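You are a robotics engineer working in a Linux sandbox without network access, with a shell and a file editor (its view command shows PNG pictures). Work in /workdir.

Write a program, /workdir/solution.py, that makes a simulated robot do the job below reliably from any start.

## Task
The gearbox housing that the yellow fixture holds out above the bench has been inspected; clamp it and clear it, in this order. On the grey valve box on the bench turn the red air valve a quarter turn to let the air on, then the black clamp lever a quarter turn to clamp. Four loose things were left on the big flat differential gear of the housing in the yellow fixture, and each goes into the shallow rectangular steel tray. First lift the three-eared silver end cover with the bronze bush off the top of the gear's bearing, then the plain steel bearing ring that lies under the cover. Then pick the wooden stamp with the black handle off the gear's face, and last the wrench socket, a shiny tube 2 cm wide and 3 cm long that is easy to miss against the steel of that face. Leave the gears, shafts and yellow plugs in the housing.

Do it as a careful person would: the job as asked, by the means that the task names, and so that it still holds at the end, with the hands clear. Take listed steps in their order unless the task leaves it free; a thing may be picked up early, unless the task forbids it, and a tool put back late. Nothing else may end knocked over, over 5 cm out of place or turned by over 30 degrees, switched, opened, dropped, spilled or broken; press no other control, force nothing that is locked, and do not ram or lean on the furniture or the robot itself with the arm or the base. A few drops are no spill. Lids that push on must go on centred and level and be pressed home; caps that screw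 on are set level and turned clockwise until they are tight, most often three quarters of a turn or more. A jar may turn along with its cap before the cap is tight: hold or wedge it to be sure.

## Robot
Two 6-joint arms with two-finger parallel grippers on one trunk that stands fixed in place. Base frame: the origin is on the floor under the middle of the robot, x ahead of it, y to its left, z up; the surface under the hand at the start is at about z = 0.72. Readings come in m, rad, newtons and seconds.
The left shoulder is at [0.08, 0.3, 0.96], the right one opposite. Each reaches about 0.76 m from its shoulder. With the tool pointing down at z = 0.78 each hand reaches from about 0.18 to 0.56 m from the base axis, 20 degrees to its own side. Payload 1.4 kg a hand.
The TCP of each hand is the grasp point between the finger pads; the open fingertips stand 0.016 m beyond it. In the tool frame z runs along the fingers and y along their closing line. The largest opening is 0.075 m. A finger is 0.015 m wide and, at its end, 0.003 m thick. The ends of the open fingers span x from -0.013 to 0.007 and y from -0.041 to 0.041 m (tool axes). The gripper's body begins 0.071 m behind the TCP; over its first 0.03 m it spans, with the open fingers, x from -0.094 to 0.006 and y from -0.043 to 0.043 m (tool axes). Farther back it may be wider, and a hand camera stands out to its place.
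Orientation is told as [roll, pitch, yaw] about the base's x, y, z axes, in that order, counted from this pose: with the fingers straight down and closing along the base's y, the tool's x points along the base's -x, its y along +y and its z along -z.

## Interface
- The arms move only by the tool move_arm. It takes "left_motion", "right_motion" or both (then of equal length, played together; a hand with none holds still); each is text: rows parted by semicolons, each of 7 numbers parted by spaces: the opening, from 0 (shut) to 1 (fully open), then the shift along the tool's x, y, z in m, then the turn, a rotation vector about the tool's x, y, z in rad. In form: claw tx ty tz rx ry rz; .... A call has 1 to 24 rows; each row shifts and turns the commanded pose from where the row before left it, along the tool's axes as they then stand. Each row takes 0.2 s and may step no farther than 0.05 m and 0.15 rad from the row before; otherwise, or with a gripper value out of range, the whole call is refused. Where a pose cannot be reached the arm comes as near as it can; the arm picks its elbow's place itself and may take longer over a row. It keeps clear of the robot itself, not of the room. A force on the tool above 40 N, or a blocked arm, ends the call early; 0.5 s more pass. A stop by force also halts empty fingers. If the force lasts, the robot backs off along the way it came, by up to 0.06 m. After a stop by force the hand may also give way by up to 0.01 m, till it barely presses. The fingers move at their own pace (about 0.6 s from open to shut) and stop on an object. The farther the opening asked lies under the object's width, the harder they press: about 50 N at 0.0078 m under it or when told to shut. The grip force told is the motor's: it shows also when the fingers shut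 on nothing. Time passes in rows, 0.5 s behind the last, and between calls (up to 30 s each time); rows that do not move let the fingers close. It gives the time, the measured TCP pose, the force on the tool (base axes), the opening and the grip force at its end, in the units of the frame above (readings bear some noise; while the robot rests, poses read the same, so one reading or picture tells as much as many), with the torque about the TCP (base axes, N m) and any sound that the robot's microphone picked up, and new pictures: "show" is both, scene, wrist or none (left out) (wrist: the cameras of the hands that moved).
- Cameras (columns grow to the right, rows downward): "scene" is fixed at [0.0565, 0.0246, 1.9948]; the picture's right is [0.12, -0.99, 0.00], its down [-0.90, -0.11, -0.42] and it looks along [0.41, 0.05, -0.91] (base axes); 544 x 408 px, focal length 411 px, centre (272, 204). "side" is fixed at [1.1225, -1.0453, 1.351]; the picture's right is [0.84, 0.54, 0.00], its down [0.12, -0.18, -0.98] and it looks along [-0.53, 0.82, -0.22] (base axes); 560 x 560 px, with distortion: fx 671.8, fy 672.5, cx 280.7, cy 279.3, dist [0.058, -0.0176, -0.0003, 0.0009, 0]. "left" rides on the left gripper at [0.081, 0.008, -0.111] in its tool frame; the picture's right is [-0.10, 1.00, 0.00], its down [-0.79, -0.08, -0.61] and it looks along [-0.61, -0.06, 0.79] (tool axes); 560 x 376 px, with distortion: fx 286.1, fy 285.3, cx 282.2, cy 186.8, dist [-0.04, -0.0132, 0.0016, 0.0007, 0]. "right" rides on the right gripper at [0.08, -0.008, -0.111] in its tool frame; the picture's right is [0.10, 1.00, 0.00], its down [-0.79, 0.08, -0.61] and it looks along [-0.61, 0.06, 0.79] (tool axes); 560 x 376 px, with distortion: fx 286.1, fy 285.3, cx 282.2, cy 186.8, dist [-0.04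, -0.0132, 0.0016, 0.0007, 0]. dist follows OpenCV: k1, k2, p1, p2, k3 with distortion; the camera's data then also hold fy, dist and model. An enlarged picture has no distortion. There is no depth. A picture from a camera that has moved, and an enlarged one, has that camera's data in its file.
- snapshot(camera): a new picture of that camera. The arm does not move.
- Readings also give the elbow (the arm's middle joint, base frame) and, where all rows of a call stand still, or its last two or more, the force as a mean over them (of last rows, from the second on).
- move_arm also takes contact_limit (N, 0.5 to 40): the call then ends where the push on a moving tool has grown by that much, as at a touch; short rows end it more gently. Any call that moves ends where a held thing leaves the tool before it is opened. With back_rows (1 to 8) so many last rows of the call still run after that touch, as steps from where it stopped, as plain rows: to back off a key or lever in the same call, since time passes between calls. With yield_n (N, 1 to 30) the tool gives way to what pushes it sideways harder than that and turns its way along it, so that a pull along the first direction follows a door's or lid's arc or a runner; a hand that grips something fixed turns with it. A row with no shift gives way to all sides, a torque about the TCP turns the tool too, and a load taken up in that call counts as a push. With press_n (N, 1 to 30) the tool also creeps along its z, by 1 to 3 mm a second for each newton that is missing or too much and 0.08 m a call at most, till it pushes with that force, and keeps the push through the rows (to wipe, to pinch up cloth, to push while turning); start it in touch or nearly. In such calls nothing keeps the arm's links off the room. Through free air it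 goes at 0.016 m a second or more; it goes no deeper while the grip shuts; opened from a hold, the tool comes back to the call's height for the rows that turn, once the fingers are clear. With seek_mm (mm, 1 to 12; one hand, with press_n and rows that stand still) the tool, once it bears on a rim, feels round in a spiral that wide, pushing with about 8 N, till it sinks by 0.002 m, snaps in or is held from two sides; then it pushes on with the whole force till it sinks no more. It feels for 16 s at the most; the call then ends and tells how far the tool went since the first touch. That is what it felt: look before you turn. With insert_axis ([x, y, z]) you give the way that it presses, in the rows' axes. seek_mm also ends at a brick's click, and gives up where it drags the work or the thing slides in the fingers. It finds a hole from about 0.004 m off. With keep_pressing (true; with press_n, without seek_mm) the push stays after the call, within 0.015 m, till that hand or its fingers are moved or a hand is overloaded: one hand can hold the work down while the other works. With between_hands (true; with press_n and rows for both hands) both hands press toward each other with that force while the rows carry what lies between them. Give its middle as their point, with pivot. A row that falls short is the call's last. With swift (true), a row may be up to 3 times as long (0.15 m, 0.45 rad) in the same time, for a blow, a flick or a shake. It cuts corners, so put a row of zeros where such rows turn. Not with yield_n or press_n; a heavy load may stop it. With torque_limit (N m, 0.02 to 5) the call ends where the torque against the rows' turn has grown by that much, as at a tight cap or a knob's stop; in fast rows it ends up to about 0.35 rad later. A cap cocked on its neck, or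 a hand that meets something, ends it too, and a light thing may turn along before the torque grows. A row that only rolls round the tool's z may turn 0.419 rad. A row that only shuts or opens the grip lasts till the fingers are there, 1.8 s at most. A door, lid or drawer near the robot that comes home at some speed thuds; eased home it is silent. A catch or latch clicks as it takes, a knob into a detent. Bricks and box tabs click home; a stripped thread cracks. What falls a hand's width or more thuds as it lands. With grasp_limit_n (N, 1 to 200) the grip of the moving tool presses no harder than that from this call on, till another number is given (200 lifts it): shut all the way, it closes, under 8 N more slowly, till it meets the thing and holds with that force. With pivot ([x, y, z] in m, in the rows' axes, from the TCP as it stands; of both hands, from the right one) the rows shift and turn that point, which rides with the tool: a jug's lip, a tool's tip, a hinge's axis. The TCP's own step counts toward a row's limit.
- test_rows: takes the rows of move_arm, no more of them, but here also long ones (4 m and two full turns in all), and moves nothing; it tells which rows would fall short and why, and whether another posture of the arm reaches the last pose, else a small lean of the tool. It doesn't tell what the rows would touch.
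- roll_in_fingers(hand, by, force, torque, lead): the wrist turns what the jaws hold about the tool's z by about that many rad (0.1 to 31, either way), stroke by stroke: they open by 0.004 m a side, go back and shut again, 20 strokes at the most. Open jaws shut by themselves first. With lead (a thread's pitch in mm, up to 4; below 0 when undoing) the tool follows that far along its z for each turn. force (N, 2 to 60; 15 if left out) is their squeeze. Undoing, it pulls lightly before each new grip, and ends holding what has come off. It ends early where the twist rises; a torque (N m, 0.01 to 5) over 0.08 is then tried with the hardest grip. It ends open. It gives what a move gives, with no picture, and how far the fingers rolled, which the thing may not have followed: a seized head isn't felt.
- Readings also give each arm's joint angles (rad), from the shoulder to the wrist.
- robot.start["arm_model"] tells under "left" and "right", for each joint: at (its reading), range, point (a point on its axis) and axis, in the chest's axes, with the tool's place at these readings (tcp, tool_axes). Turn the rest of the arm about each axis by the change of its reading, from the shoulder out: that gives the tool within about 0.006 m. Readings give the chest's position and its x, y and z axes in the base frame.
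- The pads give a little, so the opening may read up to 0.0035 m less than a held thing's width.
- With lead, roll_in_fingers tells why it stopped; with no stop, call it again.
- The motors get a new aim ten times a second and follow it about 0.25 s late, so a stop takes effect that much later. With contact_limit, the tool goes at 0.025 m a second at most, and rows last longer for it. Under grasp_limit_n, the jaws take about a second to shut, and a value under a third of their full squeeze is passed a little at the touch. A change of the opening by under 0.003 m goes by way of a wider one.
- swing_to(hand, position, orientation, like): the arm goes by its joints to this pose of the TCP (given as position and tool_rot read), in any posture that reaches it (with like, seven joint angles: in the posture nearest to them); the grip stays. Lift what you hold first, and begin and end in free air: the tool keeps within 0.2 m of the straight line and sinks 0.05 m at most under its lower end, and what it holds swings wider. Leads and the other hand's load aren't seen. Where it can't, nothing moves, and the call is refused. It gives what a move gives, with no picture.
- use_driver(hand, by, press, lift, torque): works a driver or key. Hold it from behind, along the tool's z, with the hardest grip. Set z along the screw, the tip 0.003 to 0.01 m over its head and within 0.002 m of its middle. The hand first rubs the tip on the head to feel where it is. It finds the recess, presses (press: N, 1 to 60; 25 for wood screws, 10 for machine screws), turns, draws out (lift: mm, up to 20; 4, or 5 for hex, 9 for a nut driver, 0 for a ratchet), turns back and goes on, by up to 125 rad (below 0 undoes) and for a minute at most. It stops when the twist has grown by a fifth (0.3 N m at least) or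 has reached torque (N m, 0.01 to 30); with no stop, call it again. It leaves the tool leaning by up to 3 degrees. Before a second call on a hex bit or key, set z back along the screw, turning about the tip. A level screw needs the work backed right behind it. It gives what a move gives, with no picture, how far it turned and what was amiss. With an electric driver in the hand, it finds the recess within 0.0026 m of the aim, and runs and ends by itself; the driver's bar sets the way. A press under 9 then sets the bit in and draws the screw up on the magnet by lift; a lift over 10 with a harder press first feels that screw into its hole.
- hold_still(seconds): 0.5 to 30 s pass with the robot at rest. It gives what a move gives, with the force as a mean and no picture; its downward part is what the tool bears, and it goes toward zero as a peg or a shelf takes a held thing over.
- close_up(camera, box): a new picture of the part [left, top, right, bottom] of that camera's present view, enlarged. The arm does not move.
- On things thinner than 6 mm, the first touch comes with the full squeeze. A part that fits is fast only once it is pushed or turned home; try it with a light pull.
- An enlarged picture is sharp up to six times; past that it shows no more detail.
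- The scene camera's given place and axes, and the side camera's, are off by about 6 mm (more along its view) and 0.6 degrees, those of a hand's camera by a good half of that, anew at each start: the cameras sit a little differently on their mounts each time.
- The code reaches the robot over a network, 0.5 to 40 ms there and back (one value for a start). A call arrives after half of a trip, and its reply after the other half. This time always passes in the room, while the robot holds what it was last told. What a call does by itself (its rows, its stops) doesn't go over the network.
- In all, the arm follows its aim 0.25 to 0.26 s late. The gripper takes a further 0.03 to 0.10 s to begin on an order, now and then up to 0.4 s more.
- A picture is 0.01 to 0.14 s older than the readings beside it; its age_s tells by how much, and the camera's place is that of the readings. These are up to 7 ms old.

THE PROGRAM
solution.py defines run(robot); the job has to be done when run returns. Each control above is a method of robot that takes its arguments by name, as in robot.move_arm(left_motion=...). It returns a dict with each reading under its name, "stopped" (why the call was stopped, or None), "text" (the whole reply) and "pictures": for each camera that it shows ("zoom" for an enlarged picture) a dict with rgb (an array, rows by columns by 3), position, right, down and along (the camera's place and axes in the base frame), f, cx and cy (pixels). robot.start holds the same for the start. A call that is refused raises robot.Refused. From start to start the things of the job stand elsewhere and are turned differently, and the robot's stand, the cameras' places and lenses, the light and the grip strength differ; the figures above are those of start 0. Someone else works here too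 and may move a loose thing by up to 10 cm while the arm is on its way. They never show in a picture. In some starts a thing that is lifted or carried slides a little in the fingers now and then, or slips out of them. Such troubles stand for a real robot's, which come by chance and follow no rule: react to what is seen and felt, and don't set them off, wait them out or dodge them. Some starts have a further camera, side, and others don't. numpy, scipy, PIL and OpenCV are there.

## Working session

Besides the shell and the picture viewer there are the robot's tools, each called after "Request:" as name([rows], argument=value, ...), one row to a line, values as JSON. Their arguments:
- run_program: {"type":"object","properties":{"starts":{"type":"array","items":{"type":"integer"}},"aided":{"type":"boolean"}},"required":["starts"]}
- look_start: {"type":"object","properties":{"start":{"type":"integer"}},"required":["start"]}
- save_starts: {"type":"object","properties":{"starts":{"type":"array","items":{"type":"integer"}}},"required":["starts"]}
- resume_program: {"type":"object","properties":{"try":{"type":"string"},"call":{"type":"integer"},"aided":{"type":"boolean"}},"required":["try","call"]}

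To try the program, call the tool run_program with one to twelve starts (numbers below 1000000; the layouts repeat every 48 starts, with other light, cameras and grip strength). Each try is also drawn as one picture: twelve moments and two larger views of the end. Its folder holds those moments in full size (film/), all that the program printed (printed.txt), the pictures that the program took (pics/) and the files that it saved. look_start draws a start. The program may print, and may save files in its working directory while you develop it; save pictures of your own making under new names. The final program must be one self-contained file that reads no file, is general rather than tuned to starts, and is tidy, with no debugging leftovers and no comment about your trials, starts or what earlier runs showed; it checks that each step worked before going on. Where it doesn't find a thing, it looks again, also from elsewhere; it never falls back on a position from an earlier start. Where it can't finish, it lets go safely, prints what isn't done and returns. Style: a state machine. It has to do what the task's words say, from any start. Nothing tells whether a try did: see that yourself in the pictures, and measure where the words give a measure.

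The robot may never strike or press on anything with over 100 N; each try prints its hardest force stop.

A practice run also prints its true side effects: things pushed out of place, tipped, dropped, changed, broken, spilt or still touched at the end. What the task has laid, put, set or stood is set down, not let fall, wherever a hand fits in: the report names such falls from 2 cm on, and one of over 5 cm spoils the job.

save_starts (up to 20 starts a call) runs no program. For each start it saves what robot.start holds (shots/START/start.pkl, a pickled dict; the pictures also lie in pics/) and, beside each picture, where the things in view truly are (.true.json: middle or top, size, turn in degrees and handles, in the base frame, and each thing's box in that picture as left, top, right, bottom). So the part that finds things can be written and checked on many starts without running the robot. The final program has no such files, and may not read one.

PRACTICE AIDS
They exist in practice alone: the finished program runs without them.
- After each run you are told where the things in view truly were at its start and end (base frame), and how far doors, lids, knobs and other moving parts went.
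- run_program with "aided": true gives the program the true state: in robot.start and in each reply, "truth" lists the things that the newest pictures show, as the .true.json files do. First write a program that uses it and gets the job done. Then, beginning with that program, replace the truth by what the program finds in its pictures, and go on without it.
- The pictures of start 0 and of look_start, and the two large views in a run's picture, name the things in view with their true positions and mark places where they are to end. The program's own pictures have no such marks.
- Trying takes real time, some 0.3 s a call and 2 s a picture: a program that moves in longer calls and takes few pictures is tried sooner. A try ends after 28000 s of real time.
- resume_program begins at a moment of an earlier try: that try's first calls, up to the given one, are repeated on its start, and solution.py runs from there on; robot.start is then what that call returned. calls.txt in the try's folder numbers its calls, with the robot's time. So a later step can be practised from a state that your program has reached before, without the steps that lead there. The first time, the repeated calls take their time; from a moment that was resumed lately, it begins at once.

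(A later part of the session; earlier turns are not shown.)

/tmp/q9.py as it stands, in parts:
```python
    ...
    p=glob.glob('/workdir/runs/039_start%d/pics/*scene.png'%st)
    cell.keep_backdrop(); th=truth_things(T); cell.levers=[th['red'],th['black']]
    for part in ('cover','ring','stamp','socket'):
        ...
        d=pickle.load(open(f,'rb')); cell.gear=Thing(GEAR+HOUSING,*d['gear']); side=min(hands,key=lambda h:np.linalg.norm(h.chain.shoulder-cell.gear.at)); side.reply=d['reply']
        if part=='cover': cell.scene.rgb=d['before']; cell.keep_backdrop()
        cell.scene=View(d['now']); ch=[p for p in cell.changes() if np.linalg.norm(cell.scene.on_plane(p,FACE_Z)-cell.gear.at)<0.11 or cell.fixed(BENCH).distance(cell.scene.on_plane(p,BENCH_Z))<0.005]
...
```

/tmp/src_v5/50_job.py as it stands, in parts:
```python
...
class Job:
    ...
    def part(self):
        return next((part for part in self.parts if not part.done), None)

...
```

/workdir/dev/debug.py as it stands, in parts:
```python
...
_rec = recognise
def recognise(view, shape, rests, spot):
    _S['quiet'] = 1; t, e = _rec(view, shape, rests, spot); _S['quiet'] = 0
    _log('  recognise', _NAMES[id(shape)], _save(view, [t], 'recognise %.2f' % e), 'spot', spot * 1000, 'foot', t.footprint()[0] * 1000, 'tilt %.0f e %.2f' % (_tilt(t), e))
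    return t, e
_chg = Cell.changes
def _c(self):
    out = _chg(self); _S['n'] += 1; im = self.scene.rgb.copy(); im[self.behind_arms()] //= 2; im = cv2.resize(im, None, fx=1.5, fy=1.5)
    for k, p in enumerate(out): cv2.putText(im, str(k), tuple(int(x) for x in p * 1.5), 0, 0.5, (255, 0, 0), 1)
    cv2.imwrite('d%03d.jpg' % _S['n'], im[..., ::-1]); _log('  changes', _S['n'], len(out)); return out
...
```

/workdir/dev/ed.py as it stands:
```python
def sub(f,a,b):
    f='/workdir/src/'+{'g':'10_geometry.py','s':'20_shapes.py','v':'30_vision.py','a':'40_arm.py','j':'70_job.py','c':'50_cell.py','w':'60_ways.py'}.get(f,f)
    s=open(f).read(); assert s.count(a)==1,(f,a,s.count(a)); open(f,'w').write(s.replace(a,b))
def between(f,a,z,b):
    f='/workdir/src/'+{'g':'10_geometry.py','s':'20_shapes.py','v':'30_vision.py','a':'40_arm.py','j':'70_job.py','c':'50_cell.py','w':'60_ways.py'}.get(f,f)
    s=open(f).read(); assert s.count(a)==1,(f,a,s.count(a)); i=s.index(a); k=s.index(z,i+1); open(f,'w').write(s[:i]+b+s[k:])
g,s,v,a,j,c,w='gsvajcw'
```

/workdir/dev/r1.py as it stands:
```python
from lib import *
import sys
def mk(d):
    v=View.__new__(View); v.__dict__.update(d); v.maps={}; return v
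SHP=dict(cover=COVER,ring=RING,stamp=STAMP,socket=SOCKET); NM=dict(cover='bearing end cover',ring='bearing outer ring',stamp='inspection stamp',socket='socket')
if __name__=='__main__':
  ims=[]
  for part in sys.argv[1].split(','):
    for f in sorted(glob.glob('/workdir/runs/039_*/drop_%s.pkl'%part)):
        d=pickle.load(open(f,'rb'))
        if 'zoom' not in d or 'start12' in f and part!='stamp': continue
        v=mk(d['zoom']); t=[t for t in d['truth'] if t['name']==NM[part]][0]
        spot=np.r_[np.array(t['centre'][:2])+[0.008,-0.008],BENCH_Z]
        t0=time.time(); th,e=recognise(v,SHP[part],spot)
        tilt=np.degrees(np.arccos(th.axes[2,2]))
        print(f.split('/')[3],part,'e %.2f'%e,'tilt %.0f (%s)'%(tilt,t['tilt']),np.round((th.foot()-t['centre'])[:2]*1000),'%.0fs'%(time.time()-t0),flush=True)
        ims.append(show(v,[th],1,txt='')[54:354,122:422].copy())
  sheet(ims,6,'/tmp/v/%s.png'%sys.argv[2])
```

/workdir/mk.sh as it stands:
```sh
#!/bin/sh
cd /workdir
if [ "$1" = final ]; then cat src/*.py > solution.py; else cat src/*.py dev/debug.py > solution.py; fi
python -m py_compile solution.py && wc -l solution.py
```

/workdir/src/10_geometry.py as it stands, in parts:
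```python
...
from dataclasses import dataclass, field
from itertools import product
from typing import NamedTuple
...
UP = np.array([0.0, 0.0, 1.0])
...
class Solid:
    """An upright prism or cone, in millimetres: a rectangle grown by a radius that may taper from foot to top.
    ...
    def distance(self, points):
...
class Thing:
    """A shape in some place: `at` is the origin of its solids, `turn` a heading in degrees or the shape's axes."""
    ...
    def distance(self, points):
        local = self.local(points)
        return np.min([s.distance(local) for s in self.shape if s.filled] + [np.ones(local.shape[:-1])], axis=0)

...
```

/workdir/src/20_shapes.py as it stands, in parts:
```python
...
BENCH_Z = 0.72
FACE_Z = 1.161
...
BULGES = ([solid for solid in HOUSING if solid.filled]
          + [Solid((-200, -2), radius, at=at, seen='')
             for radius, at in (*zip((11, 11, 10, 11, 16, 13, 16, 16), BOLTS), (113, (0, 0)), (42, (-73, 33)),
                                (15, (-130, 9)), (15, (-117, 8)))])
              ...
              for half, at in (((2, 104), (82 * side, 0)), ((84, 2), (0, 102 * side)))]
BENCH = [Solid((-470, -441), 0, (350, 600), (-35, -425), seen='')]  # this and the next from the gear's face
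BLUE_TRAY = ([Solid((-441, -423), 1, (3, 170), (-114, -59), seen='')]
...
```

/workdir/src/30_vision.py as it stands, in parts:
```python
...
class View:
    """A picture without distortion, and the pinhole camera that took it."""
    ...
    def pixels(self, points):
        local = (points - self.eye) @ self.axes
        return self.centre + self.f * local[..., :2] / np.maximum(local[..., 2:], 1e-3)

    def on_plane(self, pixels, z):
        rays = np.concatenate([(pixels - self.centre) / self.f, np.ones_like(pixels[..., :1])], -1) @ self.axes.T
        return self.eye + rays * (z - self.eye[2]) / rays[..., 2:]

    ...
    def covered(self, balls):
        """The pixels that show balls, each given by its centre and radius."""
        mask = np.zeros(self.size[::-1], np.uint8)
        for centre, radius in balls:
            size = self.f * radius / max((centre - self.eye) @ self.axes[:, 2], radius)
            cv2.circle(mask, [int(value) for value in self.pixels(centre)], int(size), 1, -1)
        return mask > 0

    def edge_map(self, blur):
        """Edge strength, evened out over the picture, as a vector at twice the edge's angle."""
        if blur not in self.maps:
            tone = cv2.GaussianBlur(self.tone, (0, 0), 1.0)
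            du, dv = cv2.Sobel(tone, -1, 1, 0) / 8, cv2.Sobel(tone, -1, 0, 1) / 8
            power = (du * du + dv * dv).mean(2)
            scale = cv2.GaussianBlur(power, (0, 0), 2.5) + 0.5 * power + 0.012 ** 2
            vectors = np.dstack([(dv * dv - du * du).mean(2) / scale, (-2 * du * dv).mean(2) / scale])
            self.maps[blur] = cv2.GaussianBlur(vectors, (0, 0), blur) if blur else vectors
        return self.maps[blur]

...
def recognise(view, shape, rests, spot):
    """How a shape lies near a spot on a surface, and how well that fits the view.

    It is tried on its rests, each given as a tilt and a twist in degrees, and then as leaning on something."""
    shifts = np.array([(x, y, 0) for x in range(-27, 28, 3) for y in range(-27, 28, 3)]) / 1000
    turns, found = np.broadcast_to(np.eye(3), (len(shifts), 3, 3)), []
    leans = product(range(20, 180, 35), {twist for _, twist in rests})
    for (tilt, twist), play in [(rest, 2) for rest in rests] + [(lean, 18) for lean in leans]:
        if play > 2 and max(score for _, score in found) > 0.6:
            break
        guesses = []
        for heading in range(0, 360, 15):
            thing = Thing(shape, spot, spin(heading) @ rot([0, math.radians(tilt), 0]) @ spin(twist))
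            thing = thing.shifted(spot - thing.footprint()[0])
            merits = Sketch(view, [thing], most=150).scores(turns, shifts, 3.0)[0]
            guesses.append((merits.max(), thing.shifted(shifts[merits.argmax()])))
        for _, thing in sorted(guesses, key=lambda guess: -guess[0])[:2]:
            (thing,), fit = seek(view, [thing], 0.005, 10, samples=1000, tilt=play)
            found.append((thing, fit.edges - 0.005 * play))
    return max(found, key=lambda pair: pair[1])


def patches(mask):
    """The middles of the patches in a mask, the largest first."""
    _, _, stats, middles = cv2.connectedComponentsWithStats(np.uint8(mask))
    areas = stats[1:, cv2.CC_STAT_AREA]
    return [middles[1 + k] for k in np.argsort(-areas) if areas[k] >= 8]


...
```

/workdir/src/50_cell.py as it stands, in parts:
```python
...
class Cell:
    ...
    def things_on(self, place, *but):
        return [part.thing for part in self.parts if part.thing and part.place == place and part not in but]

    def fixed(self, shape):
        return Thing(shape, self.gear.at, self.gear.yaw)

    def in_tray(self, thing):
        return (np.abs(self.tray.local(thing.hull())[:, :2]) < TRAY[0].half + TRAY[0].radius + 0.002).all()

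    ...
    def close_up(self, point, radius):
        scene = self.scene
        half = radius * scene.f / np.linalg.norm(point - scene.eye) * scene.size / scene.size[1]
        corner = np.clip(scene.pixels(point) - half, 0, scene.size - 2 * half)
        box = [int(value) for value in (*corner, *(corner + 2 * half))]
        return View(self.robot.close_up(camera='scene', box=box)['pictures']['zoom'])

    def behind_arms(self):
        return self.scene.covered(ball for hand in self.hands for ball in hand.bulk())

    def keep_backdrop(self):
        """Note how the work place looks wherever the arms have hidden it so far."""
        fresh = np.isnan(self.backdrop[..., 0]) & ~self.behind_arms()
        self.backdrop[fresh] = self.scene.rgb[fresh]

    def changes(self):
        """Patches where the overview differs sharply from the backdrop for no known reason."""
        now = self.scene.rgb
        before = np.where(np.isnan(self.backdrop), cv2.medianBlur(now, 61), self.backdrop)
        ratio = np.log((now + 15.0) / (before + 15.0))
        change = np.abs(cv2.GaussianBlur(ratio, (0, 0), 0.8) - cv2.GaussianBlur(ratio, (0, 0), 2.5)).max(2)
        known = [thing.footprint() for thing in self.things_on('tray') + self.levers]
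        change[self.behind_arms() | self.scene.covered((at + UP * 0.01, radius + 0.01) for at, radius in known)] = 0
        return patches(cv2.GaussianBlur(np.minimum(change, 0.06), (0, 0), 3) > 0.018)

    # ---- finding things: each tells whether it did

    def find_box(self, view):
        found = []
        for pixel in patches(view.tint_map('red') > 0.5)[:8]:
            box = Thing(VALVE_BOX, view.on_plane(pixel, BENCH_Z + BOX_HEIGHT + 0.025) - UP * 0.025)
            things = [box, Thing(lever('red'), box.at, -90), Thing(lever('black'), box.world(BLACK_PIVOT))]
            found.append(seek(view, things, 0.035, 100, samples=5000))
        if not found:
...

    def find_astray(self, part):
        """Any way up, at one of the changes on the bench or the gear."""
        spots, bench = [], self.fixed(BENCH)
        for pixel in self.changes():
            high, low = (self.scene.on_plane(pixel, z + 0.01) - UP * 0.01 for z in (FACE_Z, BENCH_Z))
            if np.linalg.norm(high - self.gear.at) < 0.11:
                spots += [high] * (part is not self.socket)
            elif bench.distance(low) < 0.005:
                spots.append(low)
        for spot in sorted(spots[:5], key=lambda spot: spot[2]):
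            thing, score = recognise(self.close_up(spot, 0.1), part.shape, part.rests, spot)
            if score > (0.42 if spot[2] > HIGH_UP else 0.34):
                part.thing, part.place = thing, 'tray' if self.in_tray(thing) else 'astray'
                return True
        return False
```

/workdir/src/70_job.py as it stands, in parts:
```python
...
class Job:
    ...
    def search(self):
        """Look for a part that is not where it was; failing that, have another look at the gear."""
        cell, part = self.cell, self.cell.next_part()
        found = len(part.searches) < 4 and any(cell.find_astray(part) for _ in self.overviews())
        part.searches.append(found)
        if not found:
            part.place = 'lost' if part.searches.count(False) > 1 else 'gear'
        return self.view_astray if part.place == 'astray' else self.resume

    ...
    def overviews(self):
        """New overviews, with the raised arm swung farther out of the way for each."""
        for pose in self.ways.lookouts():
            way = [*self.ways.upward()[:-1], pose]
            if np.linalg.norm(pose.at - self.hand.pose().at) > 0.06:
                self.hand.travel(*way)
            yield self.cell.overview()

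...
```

View /tmp/v/a.png

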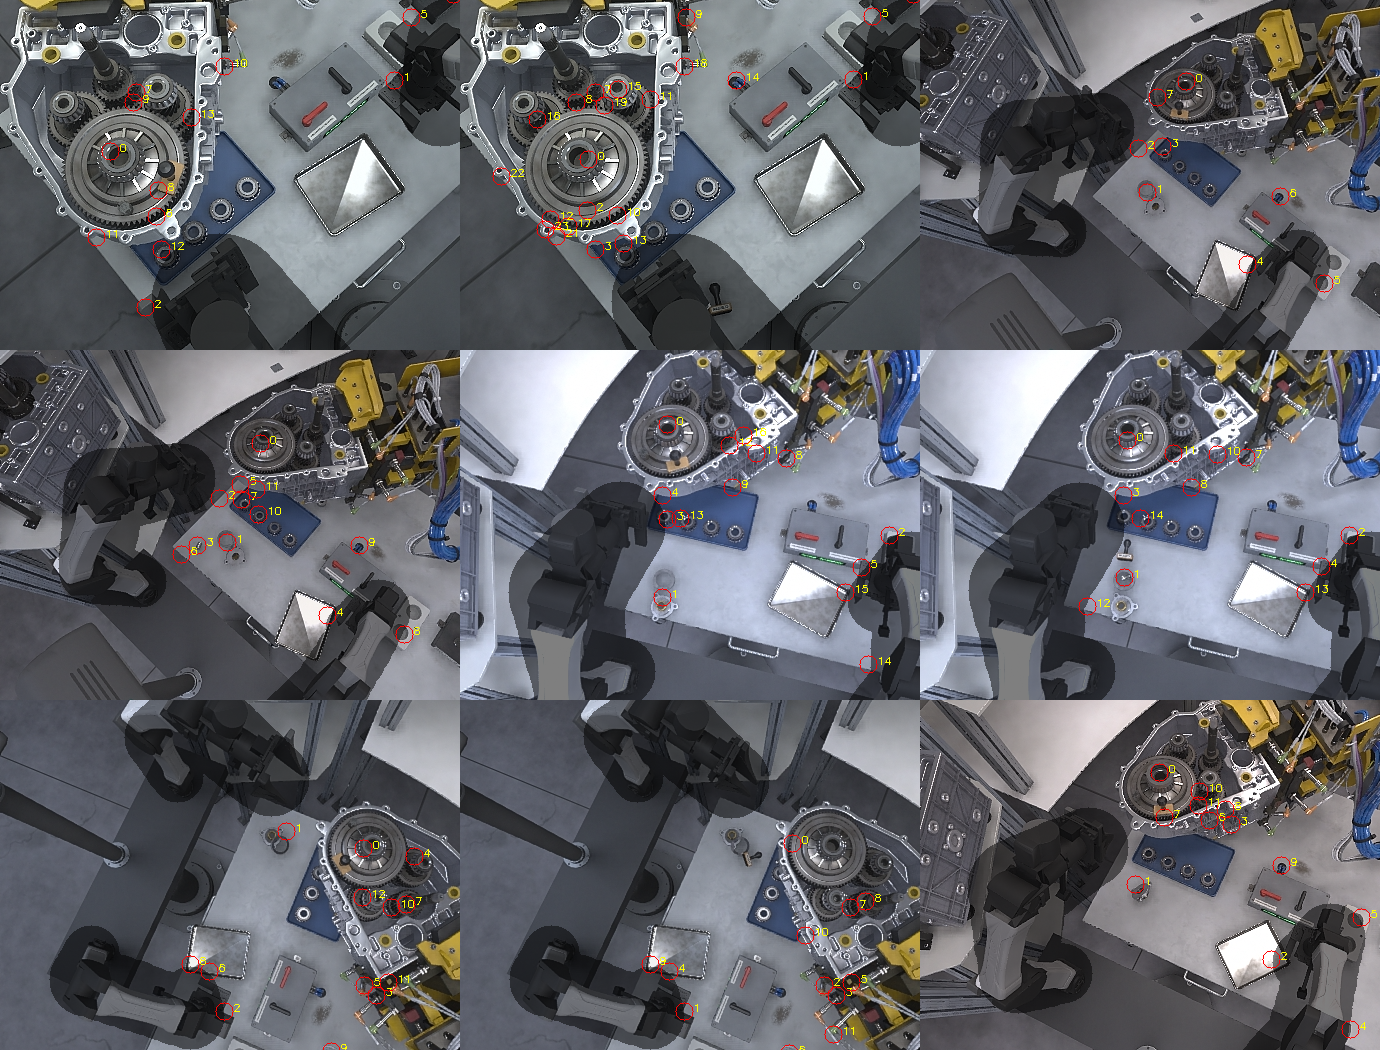

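```bash
cd /workdir/dev; export PYTHONPATH=.:$PYTHONPATH; python - <<'E'
from ed import *
sub(v,'''    def edge_map(self, blur):''','''    def detail(self):
        """The picture without its shading."""
        return cv2.GaussianBlur(self.tone, (0, 0), 0.8) - cv2.GaussianBlur(self.tone, (0, 0), 2.5)

    def edge_map(self, blur):''')
sub(c,"self.backdrop[fresh] = self.scene.rgb[fresh]","self.backdrop[fresh] = self.scene.detail()[fresh]")
between(c,"    def changes(self):","    # ---- finding things",'''    def changes(self):
        """Spots on the bench where the overview differs from the backdrop for no known reason."""
        before = np.nan_to_num(self.backdrop)
        change = np.abs(self.scene.detail() - before) - 0.5 * cv2.dilate(np.abs(before), np.ones((3, 3)))
        known = [(at + UP * 0.01, size + 0.01) for at, size in map(Thing.footprint, self.things_on('tray'))]
        change[self.behind_arms() | self.scene.covered(known)] = 0
        marked = cv2.GaussianBlur(np.clip(change.max(2), 0, 0.06), (0, 0), 3) > 0.014
        spots = [self.scene.on_plane(pixel, BENCH_Z + 0.01) - UP * 0.01 for pixel in patches(marked)]
        return [spot for spot in spots if self.fixed(BENCH).distance(spot) < 0.005 < self.box.distance(spot) - 0.015]

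''')
between(c,"    def find_astray(self, part):","\0",'') if 0 else None
t=open('../src/50_cell.py').read(); t=t[:t.index("    def find_astray(")]+'''    def find_astray(self, part):
        """Any way up, at a change on the bench or anywhere on the gear."""
        places = [(spot, 0.027, 0.34) for spot in self.changes()[:4]]
        for spot, reach, least in places + [(self.gear.at, 0.09, 0.42)] * (part is not self.socket):
            thing, score = recognise(self.close_up(spot, reach + 0.06), part.shape, part.rests, spot, reach)
            if score > least:
                part.thing, part.place = thing, 'tray' if self.in_tray(thing) else 'astray'
                return True
        return False
'''
open('../src/50_cell.py','w').write(t)
sub(v,"def recognise(view, shape, rests, spot):","def recognise(view, shape, rests, spot, reach):")
sub(v,"    shifts = np.array([(x, y, 0) for x in range(-27, 28, 3) for y in range(-27, 28, 3)]) / 1000\n","    steps = np.arange(-reach, reach + 0.001, 0.003)\n    shifts = np.array([(x, y, 0) for x, y in product(steps, steps) if math.hypot(x, y) < reach + 0.005])\n")
sub(s,"BENCH = [Solid((-470, -441), 0, (350, 600), (-35, -425), seen='')]  # this and the next from the gear's face","BENCH = [Solid((-470, -441), 0, (215, 450), (-170, -275), seen='')]  # its front part, from the gear's face")
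D='../dev/debug.py'
sub(D,"def recognise(view, shape, rests, spot):","def recognise(view, shape, rests, spot, reach):")
sub(D,"_rec(view, shape, rests, spot)","_rec(view, shape, rests, spot, reach)")
sub(D,"for x in p * 1.5)","for x in self.scene.pixels(p) * 1.5)")
E
python - <<'E'
import re
s=open('/tmp/q9.py').read()
s=re.sub(r"ch=\[p for p.*","ch=[cell.scene.pixels(p) for p in cell.changes()]",s).replace("cell.levers=","cell.box=th['box']; cell.levers=").replace("cell.scene.rgb=d['before']","cell.scene=View({**d['now'],'rgb':d['before']})")
open('/tmp/q9.py','w').write(s)
E
python /tmp/q9.py 2>&1 | grep -v -i warn
```

```text
(no output)
```

View /tmp/v/a.png

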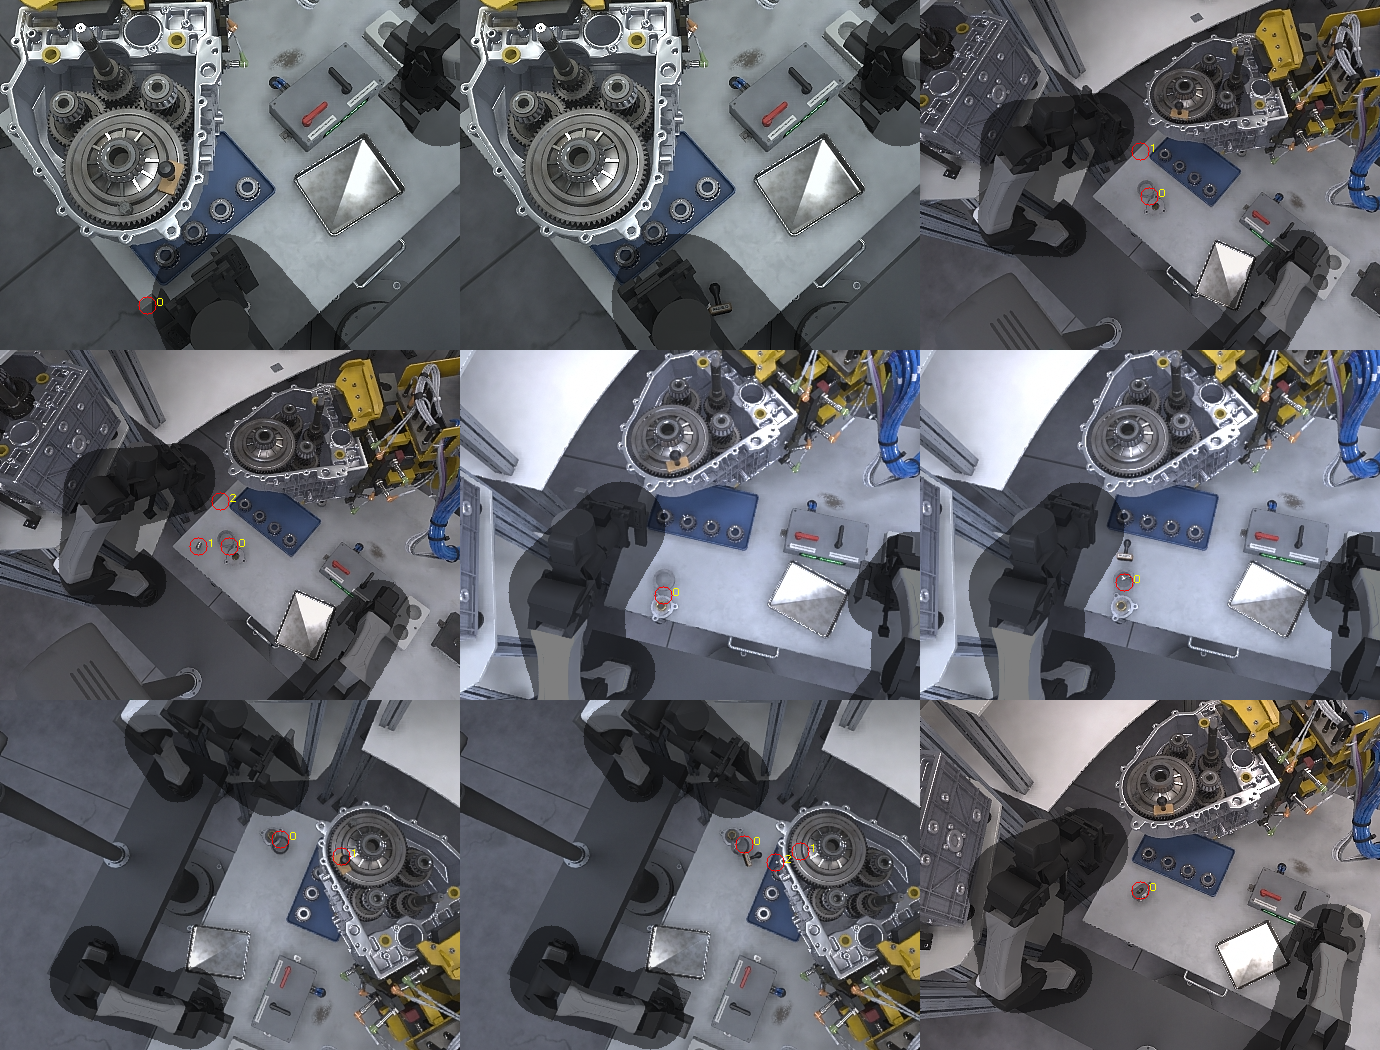

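```bash
cd /workdir/dev; export PYTHONPATH=.:$PYTHONPATH; python - <<'E'
from ed import *
between(c,"        spots = [self.scene.on_plane(pixel, BENCH_Z + 0.01)","    # ---- finding things",'''        for pixel in patches(marked):
            low, high = (self.scene.on_plane(pixel, z) - UP * 0.01 for z in (BENCH_Z + 0.01, FACE_Z))
            if self.fixed(BENCH).distance(low) < 0.005 < min(self.box.distance(low), self.fixed(BULGES).distance(high)):
                yield low

''')
t=open('../src/50_cell.py').read(); t=t[:t.index("    def find_astray(")]+'''    def find_fallen(self, part, spot, reach, least):
        """Any way up, within some reach of a spot."""
        thing, score = recognise(self.close_up(spot, reach + 0.06), part.shape, part.rests, spot, reach)
        if score > least:
            part.thing, part.place = thing, 'tray' if self.in_tray(thing) else 'astray'
        return score > least

    def find_on_bench(self, part):
        return any(self.find_fallen(part, spot, 0.027, 0.34) for spot in islice(self.changes(), 4))
'''
open('../src/50_cell.py','w').write(t)
sub(g,"from itertools import product","from itertools import islice, product")
sub(j,'''        found = len(part.searches) < 4 and any(cell.find_astray(part) for _ in self.overviews())
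''','''        found = len(part.searches) < 4 and (any(cell.find_on_bench(part) for _ in self.overviews())
                                            or part is not cell.socket and cell.find_fallen(part, cell.gear.at, 0.09, 0.42))
''')
sub('../dev/debug.py',"out = _chg(self);","out = list(_chg(self));")
E
cd ..; ./mk.sh
```

```text
1629 solution.py
```

Request:
run_program(starts=[67,55,131,116,61,8], aided=true)

```text
start 67: the program ran to its end; ended at 384 s after 173 calls; force stops 0; side effects: none; picture: runs/040_start67/film.png
truly, at the start (base frame, m): red air valve middle [0.343, -0.548, 0.794], turned to 0.0 degrees (shut 0.0, open 90.0); black clamp lever middle [0.276, -0.637, 0.794], turned to 90.0 degrees (shut 0.0, open 90.0); bearing end cover middle [0.655, -0.307, 1.227], turned -135.0 degrees; steel drip tray middle [0.247, -0.301, 0.732], turned -41.0 degrees; bearing outer ring middle [0.654, -0.303, 1.209], turned -135.0 degrees; inspection stamp middle [0.577, -0.282, 1.195], turned -104.0 degrees; socket middle [0.64, -0.23, 1.175], turned -135.0 degrees; plugs drawer middle [0.259, -0.358, 0.597], slid to 0.0 (shut 0.0, open 0.36); taper roller bearing middle [0.481, -0.382, 0.735], turned -45.0 degrees; short-pinion output shaft middle [0.59, 0.365, 1.314], turned -95.0 degrees; gearbox housing middle [0.676, 0.366, 1.294], turned -112.0 degrees; input shaft middle [0.656, 0.277, 1.357], turned -61.0 degrees
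truly, at the end (base frame, m): red air valve middle [0.365, -0.548, 0.794], turned to 90.0 degrees (shut 0.0, open 90.0); black clamp lever middle [0.254, -0.637, 0.794], turned to -0.0 degrees (shut 0.0, open 90.0); bearing end cover middle [0.296, -0.273, 0.734], turned -65.0 degrees; steel drip tray middle [0.247, -0.3, 0.732], turned -41.0 degrees; bearing outer ring middle [0.655, -0.303, 1.209], turned -135.0 degrees; inspection stamp middle [0.577, -0.282, 1.195], turned -104.0 degrees; socket middle [0.64, -0.23, 1.175], turned -135.0 degrees; differential gear middle [0.654, -0.303, 1.111], turned -84.0 degrees; short-pinion output shaft middle [0.613, -0.422, 1.082], turned -67.0 degrees; yellow dust plug middle [0.598, -0.523, 1.151], turned -111.0 degrees; gearbox housing middle [0.689, -0.381, 1.061], turned -84.0 degrees; input shaft middle [0.713, -0.469, 1.125], turned -33.0 degrees; wide-gear output shaft middle [0.756, -0.387, 1.079], turned -50.0 degrees; short-pinion output shaft middle [0.59, 0.365, 1.314], turned -95.0 degrees; yellow dust plug middle [0.802, -0.481, 1.151], turned -111.0 degrees; gearbox housing middle [0.676, 0.366, 1.294], turned -112.0 degrees
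truly, parts that move: red air valve turns from 0 (shut) to 90 (open) degrees: 0 at the start, 0 to 90 on the way, 90 at the end; black clamp lever turns from 0 (shut) to 90 (open) degrees: 90 at the start, -0 to 90 on the way, -0 at the end; plugs drawer slides from 0 (shut) to 360 (open) mm: 0 at the start, 0 to 0 on the way, 0 at the end; bronze bush slides from 0 (shut) to 11 (open) mm: 0 at the start, 0 to 0 on the way, 0 at the end; yellow clamp jaw slides from -3 (shut) to 40 (open) mm: 0.7 at the start, 0.7 to 0.7 on the way, 0.7 at the end
Setback: there is no room to take the bearing ring.
Setback: there is no room to take the bearing ring.
Setback: there is no room to take the bearing ring.
Setback: there is no room to take the bearing ring.
Setback: there is no room to take the bearing ring.
Setback: there is no room to take the bearing ring.
Setback: there is no room to take the bearing ring.
Setback: there is no room to take the bearing ring.
Not done: the bearing ring, the stamp, the socket.
[383.5] END real 624

start 55: the program ran to its end; ended at 400 s after 227 calls; force stops 0; side effects: none; picture: runs/040_start55/film.png
truly, at the start (base frame, m): red air valve middle [0.58, -0.046, 0.794], turned to 0.0 degrees (shut 0.0, open 90.0); black clamp lever middle [0.596, -0.155, 0.794], turned to 90.0 degrees (shut 0.0, open 90.0); bearing end cover middle [0.63, 0.346, 1.227], turned -90.0 degrees; steel drip tray middle [0.338, -0.014, 0.732], turned -109.0 degrees; bearing outer ring middle [0.627, 0.349, 1.209], turned -90.0 degrees; inspection stamp middle [0.558, 0.308, 1.195], turned -59.0 degrees; socket middle [0.565, 0.39, 1.175], turned -90.0 degrees; taper roller bearing middle [0.56, 0.33, 0.735], turned -60.0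 degrees; taper roller bearing middle [0.56, 0.25, 0.735], turned -30.0 degrees; taper roller bearing middle [0.56, 0.41, 0.735], turned -90.0 degrees; taper roller bearing middle [0.56, 0.17, 0.735], turned 0.0 degrees; gauge power key middle [0.628, -0.53, 0.855], slid to -0.0 (shut 0.0, open 0.002); blue parts tray middle [0.61, 0.29, 0.729], turned -90.0 degrees; gauge plunger middle [0.64, -0.53, 0.801], slid to -0.0 (shut 0.0, open 0.037); gauge lifting lever middle [0.645, -0.574, 0.858], turned to -0.0 degrees (shut 0.0, open 60.0); plugs drawer middle [0.386, 0.03, 0.597], slid to 0.0 (shut 0.0, open 0.36)
truly, at the end (base frame, m): red air valve middle [0.596, -0.03, 0.794], turned to 90.0 degrees (shut 0.0, open 90.0); black clamp lever middle [0.58, -0.171, 0.794], turned to -0.0 degrees (shut 0.0, open 90.0); bearing end cover middle [0.378, -0.049, 0.734], turned -142.0 degrees; steel drip tray middle [0.338, -0.014, 0.732], turned -109.0 degrees; bearing outer ring middle [0.311, 0.005, 0.732], turned -108.0 degrees; inspection stamp middle [0.262, -0.037, 0.758], turned -161.0 degrees; socket middle [0.412, 0.02, 0.738], turned -155.0 degrees; taper roller bearing middle [0.56, 0.33, 0.735], turned -60.0 degrees; taper roller bearing middle [0.56, 0.25, 0.735], turned -30.0 degrees; taper roller bearing middle [0.56, 0.41, 0.735], turned -90.0 degrees; differential gear middle [0.627, 0.349, 1.111], turned -39.0 degrees; taper roller bearing middle [0.56, 0.17, 0.735], turned 0.0 degrees; blue parts tray middle [0.61, 0.29, 0.729], turned -90.0 degrees; short-pinion output shaft middle [0.682, 0.235, 1.082], turned -22.0 degrees; gauge power key middle [0.628, -0.53, 0.855], slid to -0.0 (shut 0.0, open 0.002); gauge lifting lever middle [0.645, -0.574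, 0.858], turned to -0.0 degrees (shut 0.0, open 60.0)
truly, parts that move: red air valve turns from 0 (shut) to 90 (open) degrees: 0 at the start, 0 to 90 on the way, 90 at the end; black clamp lever turns from 0 (shut) to 90 (open) degrees: 90 at the start, -0 to 90 on the way, -0 at the end; gauge power key slides from 0 (shut) to 2 (open) mm: -0 at the start, -0 to -0 on the way, -0 at the end; gauge plunger slides from 0 (shut) to 37 (open) mm: -0 at the start, -0 to -0 on the way, -0 at the end; gauge lifting lever turns from 0 (shut) to 60 (open) degrees: -0 at the start, -0 to -0 on the way, -0 at the end; plugs drawer slides from 0 (shut) to 360 (open) mm: 0 at the start, 0 to 0 on the way, 0 at the end; bronze bush slides from 0 (shut) to 11 (open) mm: 0 at the start, 0 to 0 on the way, 0 at the end; bolts drawer slides from 0 (shut) to 360 (open) mm: 0 at the start, 0 to 0 on the way, 0 at the end
All done.
[400.3] END real 554

start 131: the program ran to its end; ended at 488 s after 257 calls; force stops 0; side effects: stamp on the floor; picture: runs/040_start131/film.png
truly, at the start (base frame, m): red air valve middle [0.58, -0.046, 0.794], turned to 0.0 degrees (shut 0.0, open 90.0); black clamp lever middle [0.596, -0.155, 0.794], turned to 90.0 degrees (shut 0.0, open 90.0); bearing end cover middle [0.63, 0.346, 1.227], turned -90.0 degrees; steel drip tray middle [0.406, -0.059, 0.732], turned 4.0 degrees; bearing outer ring middle [0.627, 0.349, 1.209], turned -90.0 degrees; inspection stamp middle [0.558, 0.308, 1.195], turned -59.0 degrees; socket middle [0.565, 0.39, 1.175], turned -90.0 degrees; taper roller bearing middle [0.56, 0.33, 0.735], turned -60.0 degrees; taper roller bearing middle [0.56, 0.25, 0.735], turned -30.0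 degrees; taper roller bearing middle [0.56, 0.41, 0.735], turned -90.0 degrees; gauge power key middle [0.628, -0.53, 0.855], slid to -0.0 (shut 0.0, open 0.002); taper roller bearing middle [0.56, 0.17, 0.735], turned 0.0 degrees; gauge plunger middle [0.64, -0.53, 0.801], slid to -0.0 (shut 0.0, open 0.037); blue parts tray middle [0.61, 0.29, 0.729], turned -90.0 degrees; gauge lifting lever middle [0.645, -0.574, 0.858], turned to -0.0 degrees (shut 0.0, open 60.0); differential gear middle [0.627, 0.349, 1.111], turned -39.0 degrees
truly, at the end (base frame, m): red air valve middle [0.596, -0.03, 0.794], turned to 90.0 degrees (shut 0.0, open 90.0); black clamp lever middle [0.58, -0.171, 0.794], turned to -0.0 degrees (shut 0.0, open 90.0); bearing end cover middle [0.43, -0.094, 0.734], turned -141.0 degrees; steel drip tray middle [0.406, -0.059, 0.732], turned 4.0 degrees; bearing outer ring middle [0.39, -0.019, 0.732], turned -90.0 degrees; inspection stamp middle [-0.197, 0.268, 0.02], turned -21.0 degrees; socket middle [0.365, -0.133, 0.738], turned -101.0 degrees; taper roller bearing middle [0.56, 0.33, 0.735], turned -60.0 degrees; taper roller bearing middle [0.56, 0.25, 0.735], turned -30.0 degrees; differential gear middle [0.627, 0.349, 1.111], turned -39.0 degrees; taper roller bearing middle [0.56, 0.41, 0.735], turned -90.0 degrees; taper roller bearing middle [0.56, 0.17, 0.735], turned 0.0 degrees; blue parts tray middle [0.61, 0.29, 0.729], turned -90.0 degrees; short-pinion output shaft middle [0.682, 0.235, 1.082], turned -22.0 degrees; gauge power key middle [0.628, -0.53, 0.855], slid to -0.0 (shut 0.0, open 0.002); gauge lifting lever middle [0.645, -0.574, 0.858], turned to -0.0 degrees (shut 0.0, open 60.0)
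truly, parts that move: red air valve turns from 0 (shut) to 90 (open) degrees: 0 at the start, 0 to 90 on the way, 90 at the end; black clamp lever turns from 0 (shut) to 90 (open) degrees: 90 at the start, -0 to 90 on the way, -0 at the end; gauge power key slides from 0 (shut) to 2 (open) mm: -0 at the start, -0 to -0 on the way, -0 at the end; gauge plunger slides from 0 (shut) to 37 (open) mm: -0 at the start, -0 to -0 on the way, -0 at the end; gauge lifting lever turns from 0 (shut) to 60 (open) degrees: -0 at the start, -0 to -0 on the way, -0 at the end; plugs drawer slides from 0 (shut) to 360 (open) mm: 0 at the start, 0 to 0 on the way, 0 at the end; bronze bush slides from 0 (shut) to 11 (open) mm: 0 at the start, 0 to 0 on the way, 0 at the end; yellow clamp jaw slides from -3 (shut) to 40 (open) mm: 0.7 at the start, 0.7 to 0.7 on the way, 0.7 at the end
Setback: the way is beyond the reach of the left arm.
Not done: the stamp.
[488.0] END real 685

start 116: the program ran to its end; ended at 446 s after 259 calls; force stops 0; side effects: none; picture: runs/040_start116/film.png
truly, at the start (base frame, m): red air valve middle [0.63, -0.096, 0.794], turned to 0.0 degrees (shut 0.0, open 90.0); black clamp lever middle [0.646, -0.205, 0.794], turned to 90.0 degrees (shut 0.0, open 90.0); bearing end cover middle [0.68, 0.296, 1.227], turned -90.0 degrees; steel drip tray middle [0.389, -0.117, 0.732], turned 1.0 degrees; bearing outer ring middle [0.677, 0.299, 1.209], turned -90.0 degrees; inspection stamp middle [0.608, 0.258, 1.195], turned -59.0 degrees; socket middle [0.615, 0.34, 1.175], turned -90.0 degrees; taper roller bearing middle [0.61, 0.28, 0.735], turned -60.0 degrees; taper roller bearing middle [0.61, 0.36, 0.735], turned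 -90.0 degrees; taper roller bearing middle [0.61, 0.2, 0.735], turned -30.0 degrees; blue parts tray middle [0.66, 0.24, 0.729], turned -90.0 degrees; taper roller bearing middle [0.61, 0.12, 0.735], turned 0.0 degrees; bolts drawer middle [0.436, -0.52, 0.597], slid to 0.0 (shut 0.0, open 0.36); differential gear middle [0.677, 0.299, 1.111], turned -39.0 degrees; gauge power key middle [0.678, -0.58, 0.855], slid to -0.0 (shut 0.0, open 0.002); plugs drawer middle [0.436, -0.02, 0.597], slid to 0.0 (shut 0.0, open 0.36)
truly, at the end (base frame, m): red air valve middle [0.646, -0.08, 0.794], turned to 90.0 degrees (shut 0.0, open 90.0); black clamp lever middle [0.63, -0.221, 0.794], turned to 0.1 degrees (shut 0.0, open 90.0); bearing end cover middle [0.414, -0.168, 0.734], turned -140.0 degrees; steel drip tray middle [0.389, -0.117, 0.732], turned 1.0 degrees; bearing outer ring middle [0.37, -0.071, 0.732], turned -125.0 degrees; inspection stamp middle [0.43, -0.049, 0.758], turned -82.0 degrees; socket middle [0.347, -0.168, 0.734], turned -147.0 degrees; taper roller bearing middle [0.61, 0.28, 0.735], turned -60.0 degrees; taper roller bearing middle [0.61, 0.36, 0.735], turned -90.0 degrees; taper roller bearing middle [0.61, 0.2, 0.735], turned -30.0 degrees; differential gear middle [0.677, 0.299, 1.111], turned -39.0 degrees; blue parts tray middle [0.66, 0.24, 0.729], turned -90.0 degrees; taper roller bearing middle [0.61, 0.12, 0.735], turned 0.0 degrees; short-pinion output shaft middle [0.732, 0.185, 1.082], turned -22.0 degrees; gearbox housing middle [0.756, 0.268, 1.061], turned -39.0 degrees; wide-gear output shaft middle [0.808, 0.311, 1.079], turned -5.0 degrees
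truly, parts that move: red air valve turns from 0 (shut) to 90 (open) degrees: 0 at the start, 0 to 90 on the way, 90 at the end; black clamp lever turns from 0 (shut) to 90 (open) degrees: 90 at the start, 0.1 to 90 on the way, 0.1 at the end; bolts drawer slides from 0 (shut) to 360 (open) mm: 0 at the start, 0 to 0 on the way, 0 at the end; gauge power key slides from 0 (shut) to 2 (open) mm: -0 at the start, -0 to -0 on the way, -0 at the end; plugs drawer slides from 0 (shut) to 360 (open) mm: 0 at the start, 0 to 0 on the way, 0 at the end; gauge plunger slides from 0 (shut) to 37 (open) mm: -0 at the start, -0 to -0 on the way, -0 at the end; gauge lifting lever turns from 0 (shut) to 60 (open) degrees: -0 at the start, -0 to -0 on the way, -0 at the end; bronze bush slides from 0 (shut) to 11 (open) mm: 0 at the start, 0 to 0 on the way, 0 at the end
All done.
[445.7] END real 626

start 61: the program ran to its end; ended at 394 s after 234 calls; force stops 0; side effects: none; picture: runs/040_start61/film.png
truly, at the start (base frame, m): red air valve middle [0.58, -0.096, 0.794], turned to 0.0 degrees (shut 0.0, open 90.0); black clamp lever middle [0.596, -0.205, 0.794], turned to 90.0 degrees (shut 0.0, open 90.0); bearing end cover middle [0.63, 0.296, 1.227], turned -90.0 degrees; steel drip tray middle [0.349, 0.079, 0.732], turned 150.0 degrees; bearing outer ring middle [0.627, 0.299, 1.209], turned -90.0 degrees; inspection stamp middle [0.558, 0.258, 1.195], turned -59.0 degrees; socket middle [0.565, 0.34, 1.175], turned -90.0 degrees; taper roller bearing middle [0.56, 0.28, 0.735], turned -60.0 degrees; taper roller bearing middle [0.56, 0.36, 0.735], turned -90.0 degrees; taper roller bearing middle [0.56, 0.2, 0.735], turned -30.0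 degrees; taper roller bearing middle [0.56, 0.12, 0.735], turned 0.0 degrees; blue parts tray middle [0.61, 0.24, 0.729], turned -90.0 degrees; bolts drawer middle [0.386, -0.52, 0.597], slid to 0.0 (shut 0.0, open 0.36); gauge plunger middle [0.64, -0.58, 0.801], slid to -0.0 (shut 0.0, open 0.037); differential gear middle [0.627, 0.299, 1.111], turned -39.0 degrees; plugs drawer middle [0.386, -0.02, 0.597], slid to 0.0 (shut 0.0, open 0.36)
truly, at the end (base frame, m): red air valve middle [0.596, -0.08, 0.794], turned to 90.0 degrees (shut 0.0, open 90.0); black clamp lever middle [0.58, -0.221, 0.794], turned to -0.0 degrees (shut 0.0, open 90.0); bearing end cover middle [0.35, 0.027, 0.734], turned -141.0 degrees; steel drip tray middle [0.349, 0.079, 0.732], turned 150.0 degrees; bearing outer ring middle [0.344, 0.124, 0.732], turned -137.0 degrees; inspection stamp middle [0.411, 0.106, 0.758], turned -95.0 degrees; socket middle [0.29, 0.041, 0.734], turned -164.0 degrees; taper roller bearing middle [0.56, 0.28, 0.735], turned -60.0 degrees; taper roller bearing middle [0.56, 0.36, 0.735], turned -90.0 degrees; taper roller bearing middle [0.56, 0.2, 0.735], turned -30.0 degrees; differential gear middle [0.627, 0.299, 1.111], turned -39.0 degrees; blue parts tray middle [0.61, 0.24, 0.729], turned -90.0 degrees; taper roller bearing middle [0.56, 0.12, 0.735], turned 0.0 degrees; bronze bush middle [0.35, 0.027, 0.745], slid to 0.0 (shut 0.0, open 0.011); short-pinion output shaft middle [0.682, 0.185, 1.082], turned -22.0 degrees; gearbox housing middle [0.706, 0.268, 1.061], turned -39.0 degrees
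truly, parts that move: red air valve turns from 0 (shut) to 90 (open) degrees: 0 at the start, 0 to 90 on the way, 90 at the end; black clamp lever turns from 0 (shut) to 90 (open) degrees: 90 at the start, -0 to 90 on the way, -0 at the end; bolts drawer slides from 0 (shut) to 360 (open) mm: 0 at the start, 0 to 0 on the way, 0 at the end; gauge plunger slides from 0 (shut) to 37 (open) mm: -0 at the start, -0 to -0 on the way, -0 at the end; plugs drawer slides from 0 (shut) to 360 (open) mm: 0 at the start, 0 to 0 on the way, 0 at the end; gauge lifting lever turns from 0 (shut) to 60 (open) degrees: -0 at the start, -0 to -0 on the way, -0 at the end; bronze bush slides from 0 (shut) to 11 (open) mm: 0 at the start, 0 to 0 on the way, 0 at the end; yellow clamp jaw slides from -3 (shut) to 40 (open) mm: 0.7 at the start, 0.7 to 0.7 on the way, 0.7 at the end
All done.
[394.1] END real 545

start 8: the program ran to its end; ended at 412 s after 229 calls; force stops 0; side effects: none; picture: runs/040_start8/film.png
truly, at the start (base frame, m): red air valve middle [0.53, -0.146, 0.794], turned to 0.0 degrees (shut 0.0, open 90.0); black clamp lever middle [0.546, -0.255, 0.794], turned to 90.0 degrees (shut 0.0, open 90.0); bearing end cover middle [0.58, 0.246, 1.227], turned -90.0 degrees; steel drip tray middle [0.307, -0.179, 0.732], turned -163.0 degrees; bearing outer ring middle [0.577, 0.249, 1.209], turned -90.0 degrees; inspection stamp middle [0.508, 0.208, 1.195], turned -59.0 degrees; socket middle [0.515, 0.29, 1.175], turned -90.0 degrees; taper roller bearing middle [0.51, 0.31, 0.735], turned -90.0 degrees; taper roller bearing middle [0.51, 0.23, 0.735], turned -60.0 degrees; taper roller bearing middle [0.51, 0.15, 0.735], turned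 -30.0 degrees; blue parts tray middle [0.56, 0.19, 0.729], turned -90.0 degrees; taper roller bearing middle [0.51, 0.07, 0.735], turned 0.0 degrees; differential gear middle [0.577, 0.249, 1.111], turned -39.0 degrees; plugs drawer middle [0.336, -0.07, 0.597], slid to 0.0 (shut 0.0, open 0.36); gauge plunger middle [0.59, -0.63, 0.801], slid to -0.0 (shut 0.0, open 0.037); bolts drawer middle [0.336, -0.57, 0.597], slid to 0.0 (shut 0.0, open 0.36)
truly, at the end (base frame, m): red air valve middle [0.546, -0.13, 0.794], turned to 90.0 degrees (shut 0.0, open 90.0); black clamp lever middle [0.53, -0.271, 0.794], turned to -0.0 degrees (shut 0.0, open 90.0); bearing end cover middle [0.338, -0.222, 0.734], turned -150.0 degrees; steel drip tray middle [0.307, -0.179, 0.732], turned -162.0 degrees; bearing outer ring middle [0.273, -0.148, 0.732], turned 179.0 degrees; inspection stamp middle [0.328, -0.101, 0.758], turned -112.0 degrees; socket middle [0.284, -0.264, 0.738], turned -167.0 degrees; taper roller bearing middle [0.51, 0.31, 0.735], turned -90.0 degrees; taper roller bearing middle [0.51, 0.23, 0.735], turned -60.0 degrees; taper roller bearing middle [0.51, 0.15, 0.735], turned -30.0 degrees; differential gear middle [0.577, 0.249, 1.111], turned -39.0 degrees; blue parts tray middle [0.56, 0.19, 0.729], turned -90.0 degrees; taper roller bearing middle [0.51, 0.07, 0.735], turned 0.0 degrees; gauge lifting lever middle [0.595, -0.674, 0.858], turned to -0.0 degrees (shut 0.0, open 60.0); gauge plunger middle [0.59, -0.63, 0.801], slid to -0.0 (shut 0.0, open 0.037); short-pinion output shaft middle [0.632, 0.135, 1.082], turned -22.0 degrees
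truly, parts that move: red air valve turns from 0 (shut) to 90 (open) degrees: 0 at the start, 0 to 90 on the way, 90 at the end; black clamp lever turns from 0 (shut) to 90 (open) degrees: 90 at the start, -0 to 90 on the way, -0 at the end; plugs drawer slides from 0 (shut) to 360 (open) mm: 0 at the start, 0 to 0 on the way, 0 at the end; gauge plunger slides from 0 (shut) to 37 (open) mm: -0 at the start, -0 to -0 on the way, -0 at the end; bolts drawer slides from 0 (shut) to 360 (open) mm: 0 at the start, 0 to 0 on the way, 0 at the end; gauge lifting lever turns from 0 (shut) to 60 (open) degrees: -0 at the start, -0 to -0 on the way, -0 at the end; bronze bush slides from 0 (shut) to 11 (open) mm: 0 at the start, 0 to 0 on the way, 0 at the end; yellow clamp jaw slides from -3 (shut) to 40 (open) mm: 0.7 at the start, 0.7 to 0.7 on the way, 0.7 at the end
All done.
[412.4] END real 593
```

```bash
cd /workdir/runs; grep -n "STATE\|TROUBLE\|STOP\|heard" 040_start131/log.txt | sed -n '/approach stamp/,$p' | cut -c1-220 | head -30; echo; awk '/STATE approach stamp/{f=1} f' 040_start131/log.txt | cut -c1-230 | tail -n +1 | head -60; echo; awk '/STATE view_gear bearing ring/{f=1} f' 040_start67/log.txt | cut -c1-230 | head -22
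```

```text
[151.5] STATE view_gear bearing ring real 248
[156.9]   move [ 426.5 -305.6 1270. ] dip 30 miss [-1.6  1.3 -1.6] lag [ 1.  -0.3 -1.2] w 74.3 elbow 0.871
[156.9]   seek bearing outer ring [28] at [ 655.4 -298.  1201. ] yaw 0 moved [-0.9 -0.1  0. ] e 0.75 t 0.00
[156.9]   seek inspection stamp [29] at [ 578.  -277.6 1161. ] yaw 76 moved [-0. -0.  0.] e 0.60 t 0.40
[156.9]   odd_spot [ 635.3 -228.9 1161. ] 2.62
[156.9]   register gear 30 e 0.40 off [  3.9   3.7 -11.5] [-0.4  3.5  3. ] change [-0.6 -1.3 -0.6] [ 0.2  0.  -0. ] q [-0.1  0.7  0.1  2.8 -0.2  2.7] [7.8 1.2 2.3]
[161.2]   move [ 551.9 -301.5 1271.7] dip 16 miss [ 3.5  0.7 -1.1] lag [ 4.5  0.8 -2.4] w 74.3 elbow 0.929
[161.2]   register gear 31 e 0.49 off [  3.5   3.6 -13.7] [-0.   3.2  2.4] change [-2.8  0.3  0.7] [ 0.2 -0.3 -0.6] q [-0.1  0.4  0.   2.8 -0.   2.2] [6.  2.8 0.6]
[161.2] STATE choose_grip bearing ring real 261
[161.2]   plan_grip none
[161.2]   plan_grip bearing ring 2 [ 650.1 -296.2 1208.7] heading -19 dip 16 merit 19.9 room 7.1 gap 4.4 q [0.11, 0.58, 0.64, 0.6, 2.0, 0.09]
[161.2] TROUBLE there is no room to take the bearing ring
[161.2] STATE recover bearing ring real 292
[183.0]   move [ 465.6 -304.3 1318.5] dip 16 miss [-3.2 -1.9  3.4] lag [-3.3 -1.9  3.4] w 74.3 elbow 0.833
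[183.0] STATE view_gear bearing ring real 302
[184.3]   move [ 426.5 -305.6 1270. ] dip 30 miss [-0.4  0.2 -3.2] lag [-3.6 -1.7  0.2] w 74.3 elbow 0.822
[184.3]   seek bearing outer ring [32] at [ 655.4 -298.  1201. ] yaw 0 moved [-0. -0.  0.] e 0.75 t 0.00
[184.3]   seek inspection stamp [33] at [ 578.1 -277.6 1161. ] yaw 76 moved [0. 0. 0.] e 0.60 t 0.40
[184.3]   odd_spot [ 635.3 -228.9 1161. ] 2.63
[184.3]   register gear 34 e 0.40 off [  2.4   4.6 -11.4] [-0.1  3.3  3. ] change [ 1.3  0.6 -0.1] [0.  0.2 0.5] q [-0.2  0.6  0.1  2.7 -0.1  2.7] [6.3 3.4 1.6]
[188.5]   move [ 551.9 -301.5 1271.7] dip 16 miss [ 8.2  1.4 -2.8] lag [ 5.2 -0.2 -3.2] w 74.3 elbow 0.948
[188.5]   register gear 35 e 0.46 off [  4.1   3.7 -14. ] [-0.1  3.3  2.4] change [-0.6 -0.3  0.2] [-0.1 -0.  -0.6] q [-0.2  0.5  0.1  2.7 -0.2  2.1] [5.9 3.5 1.6]
```

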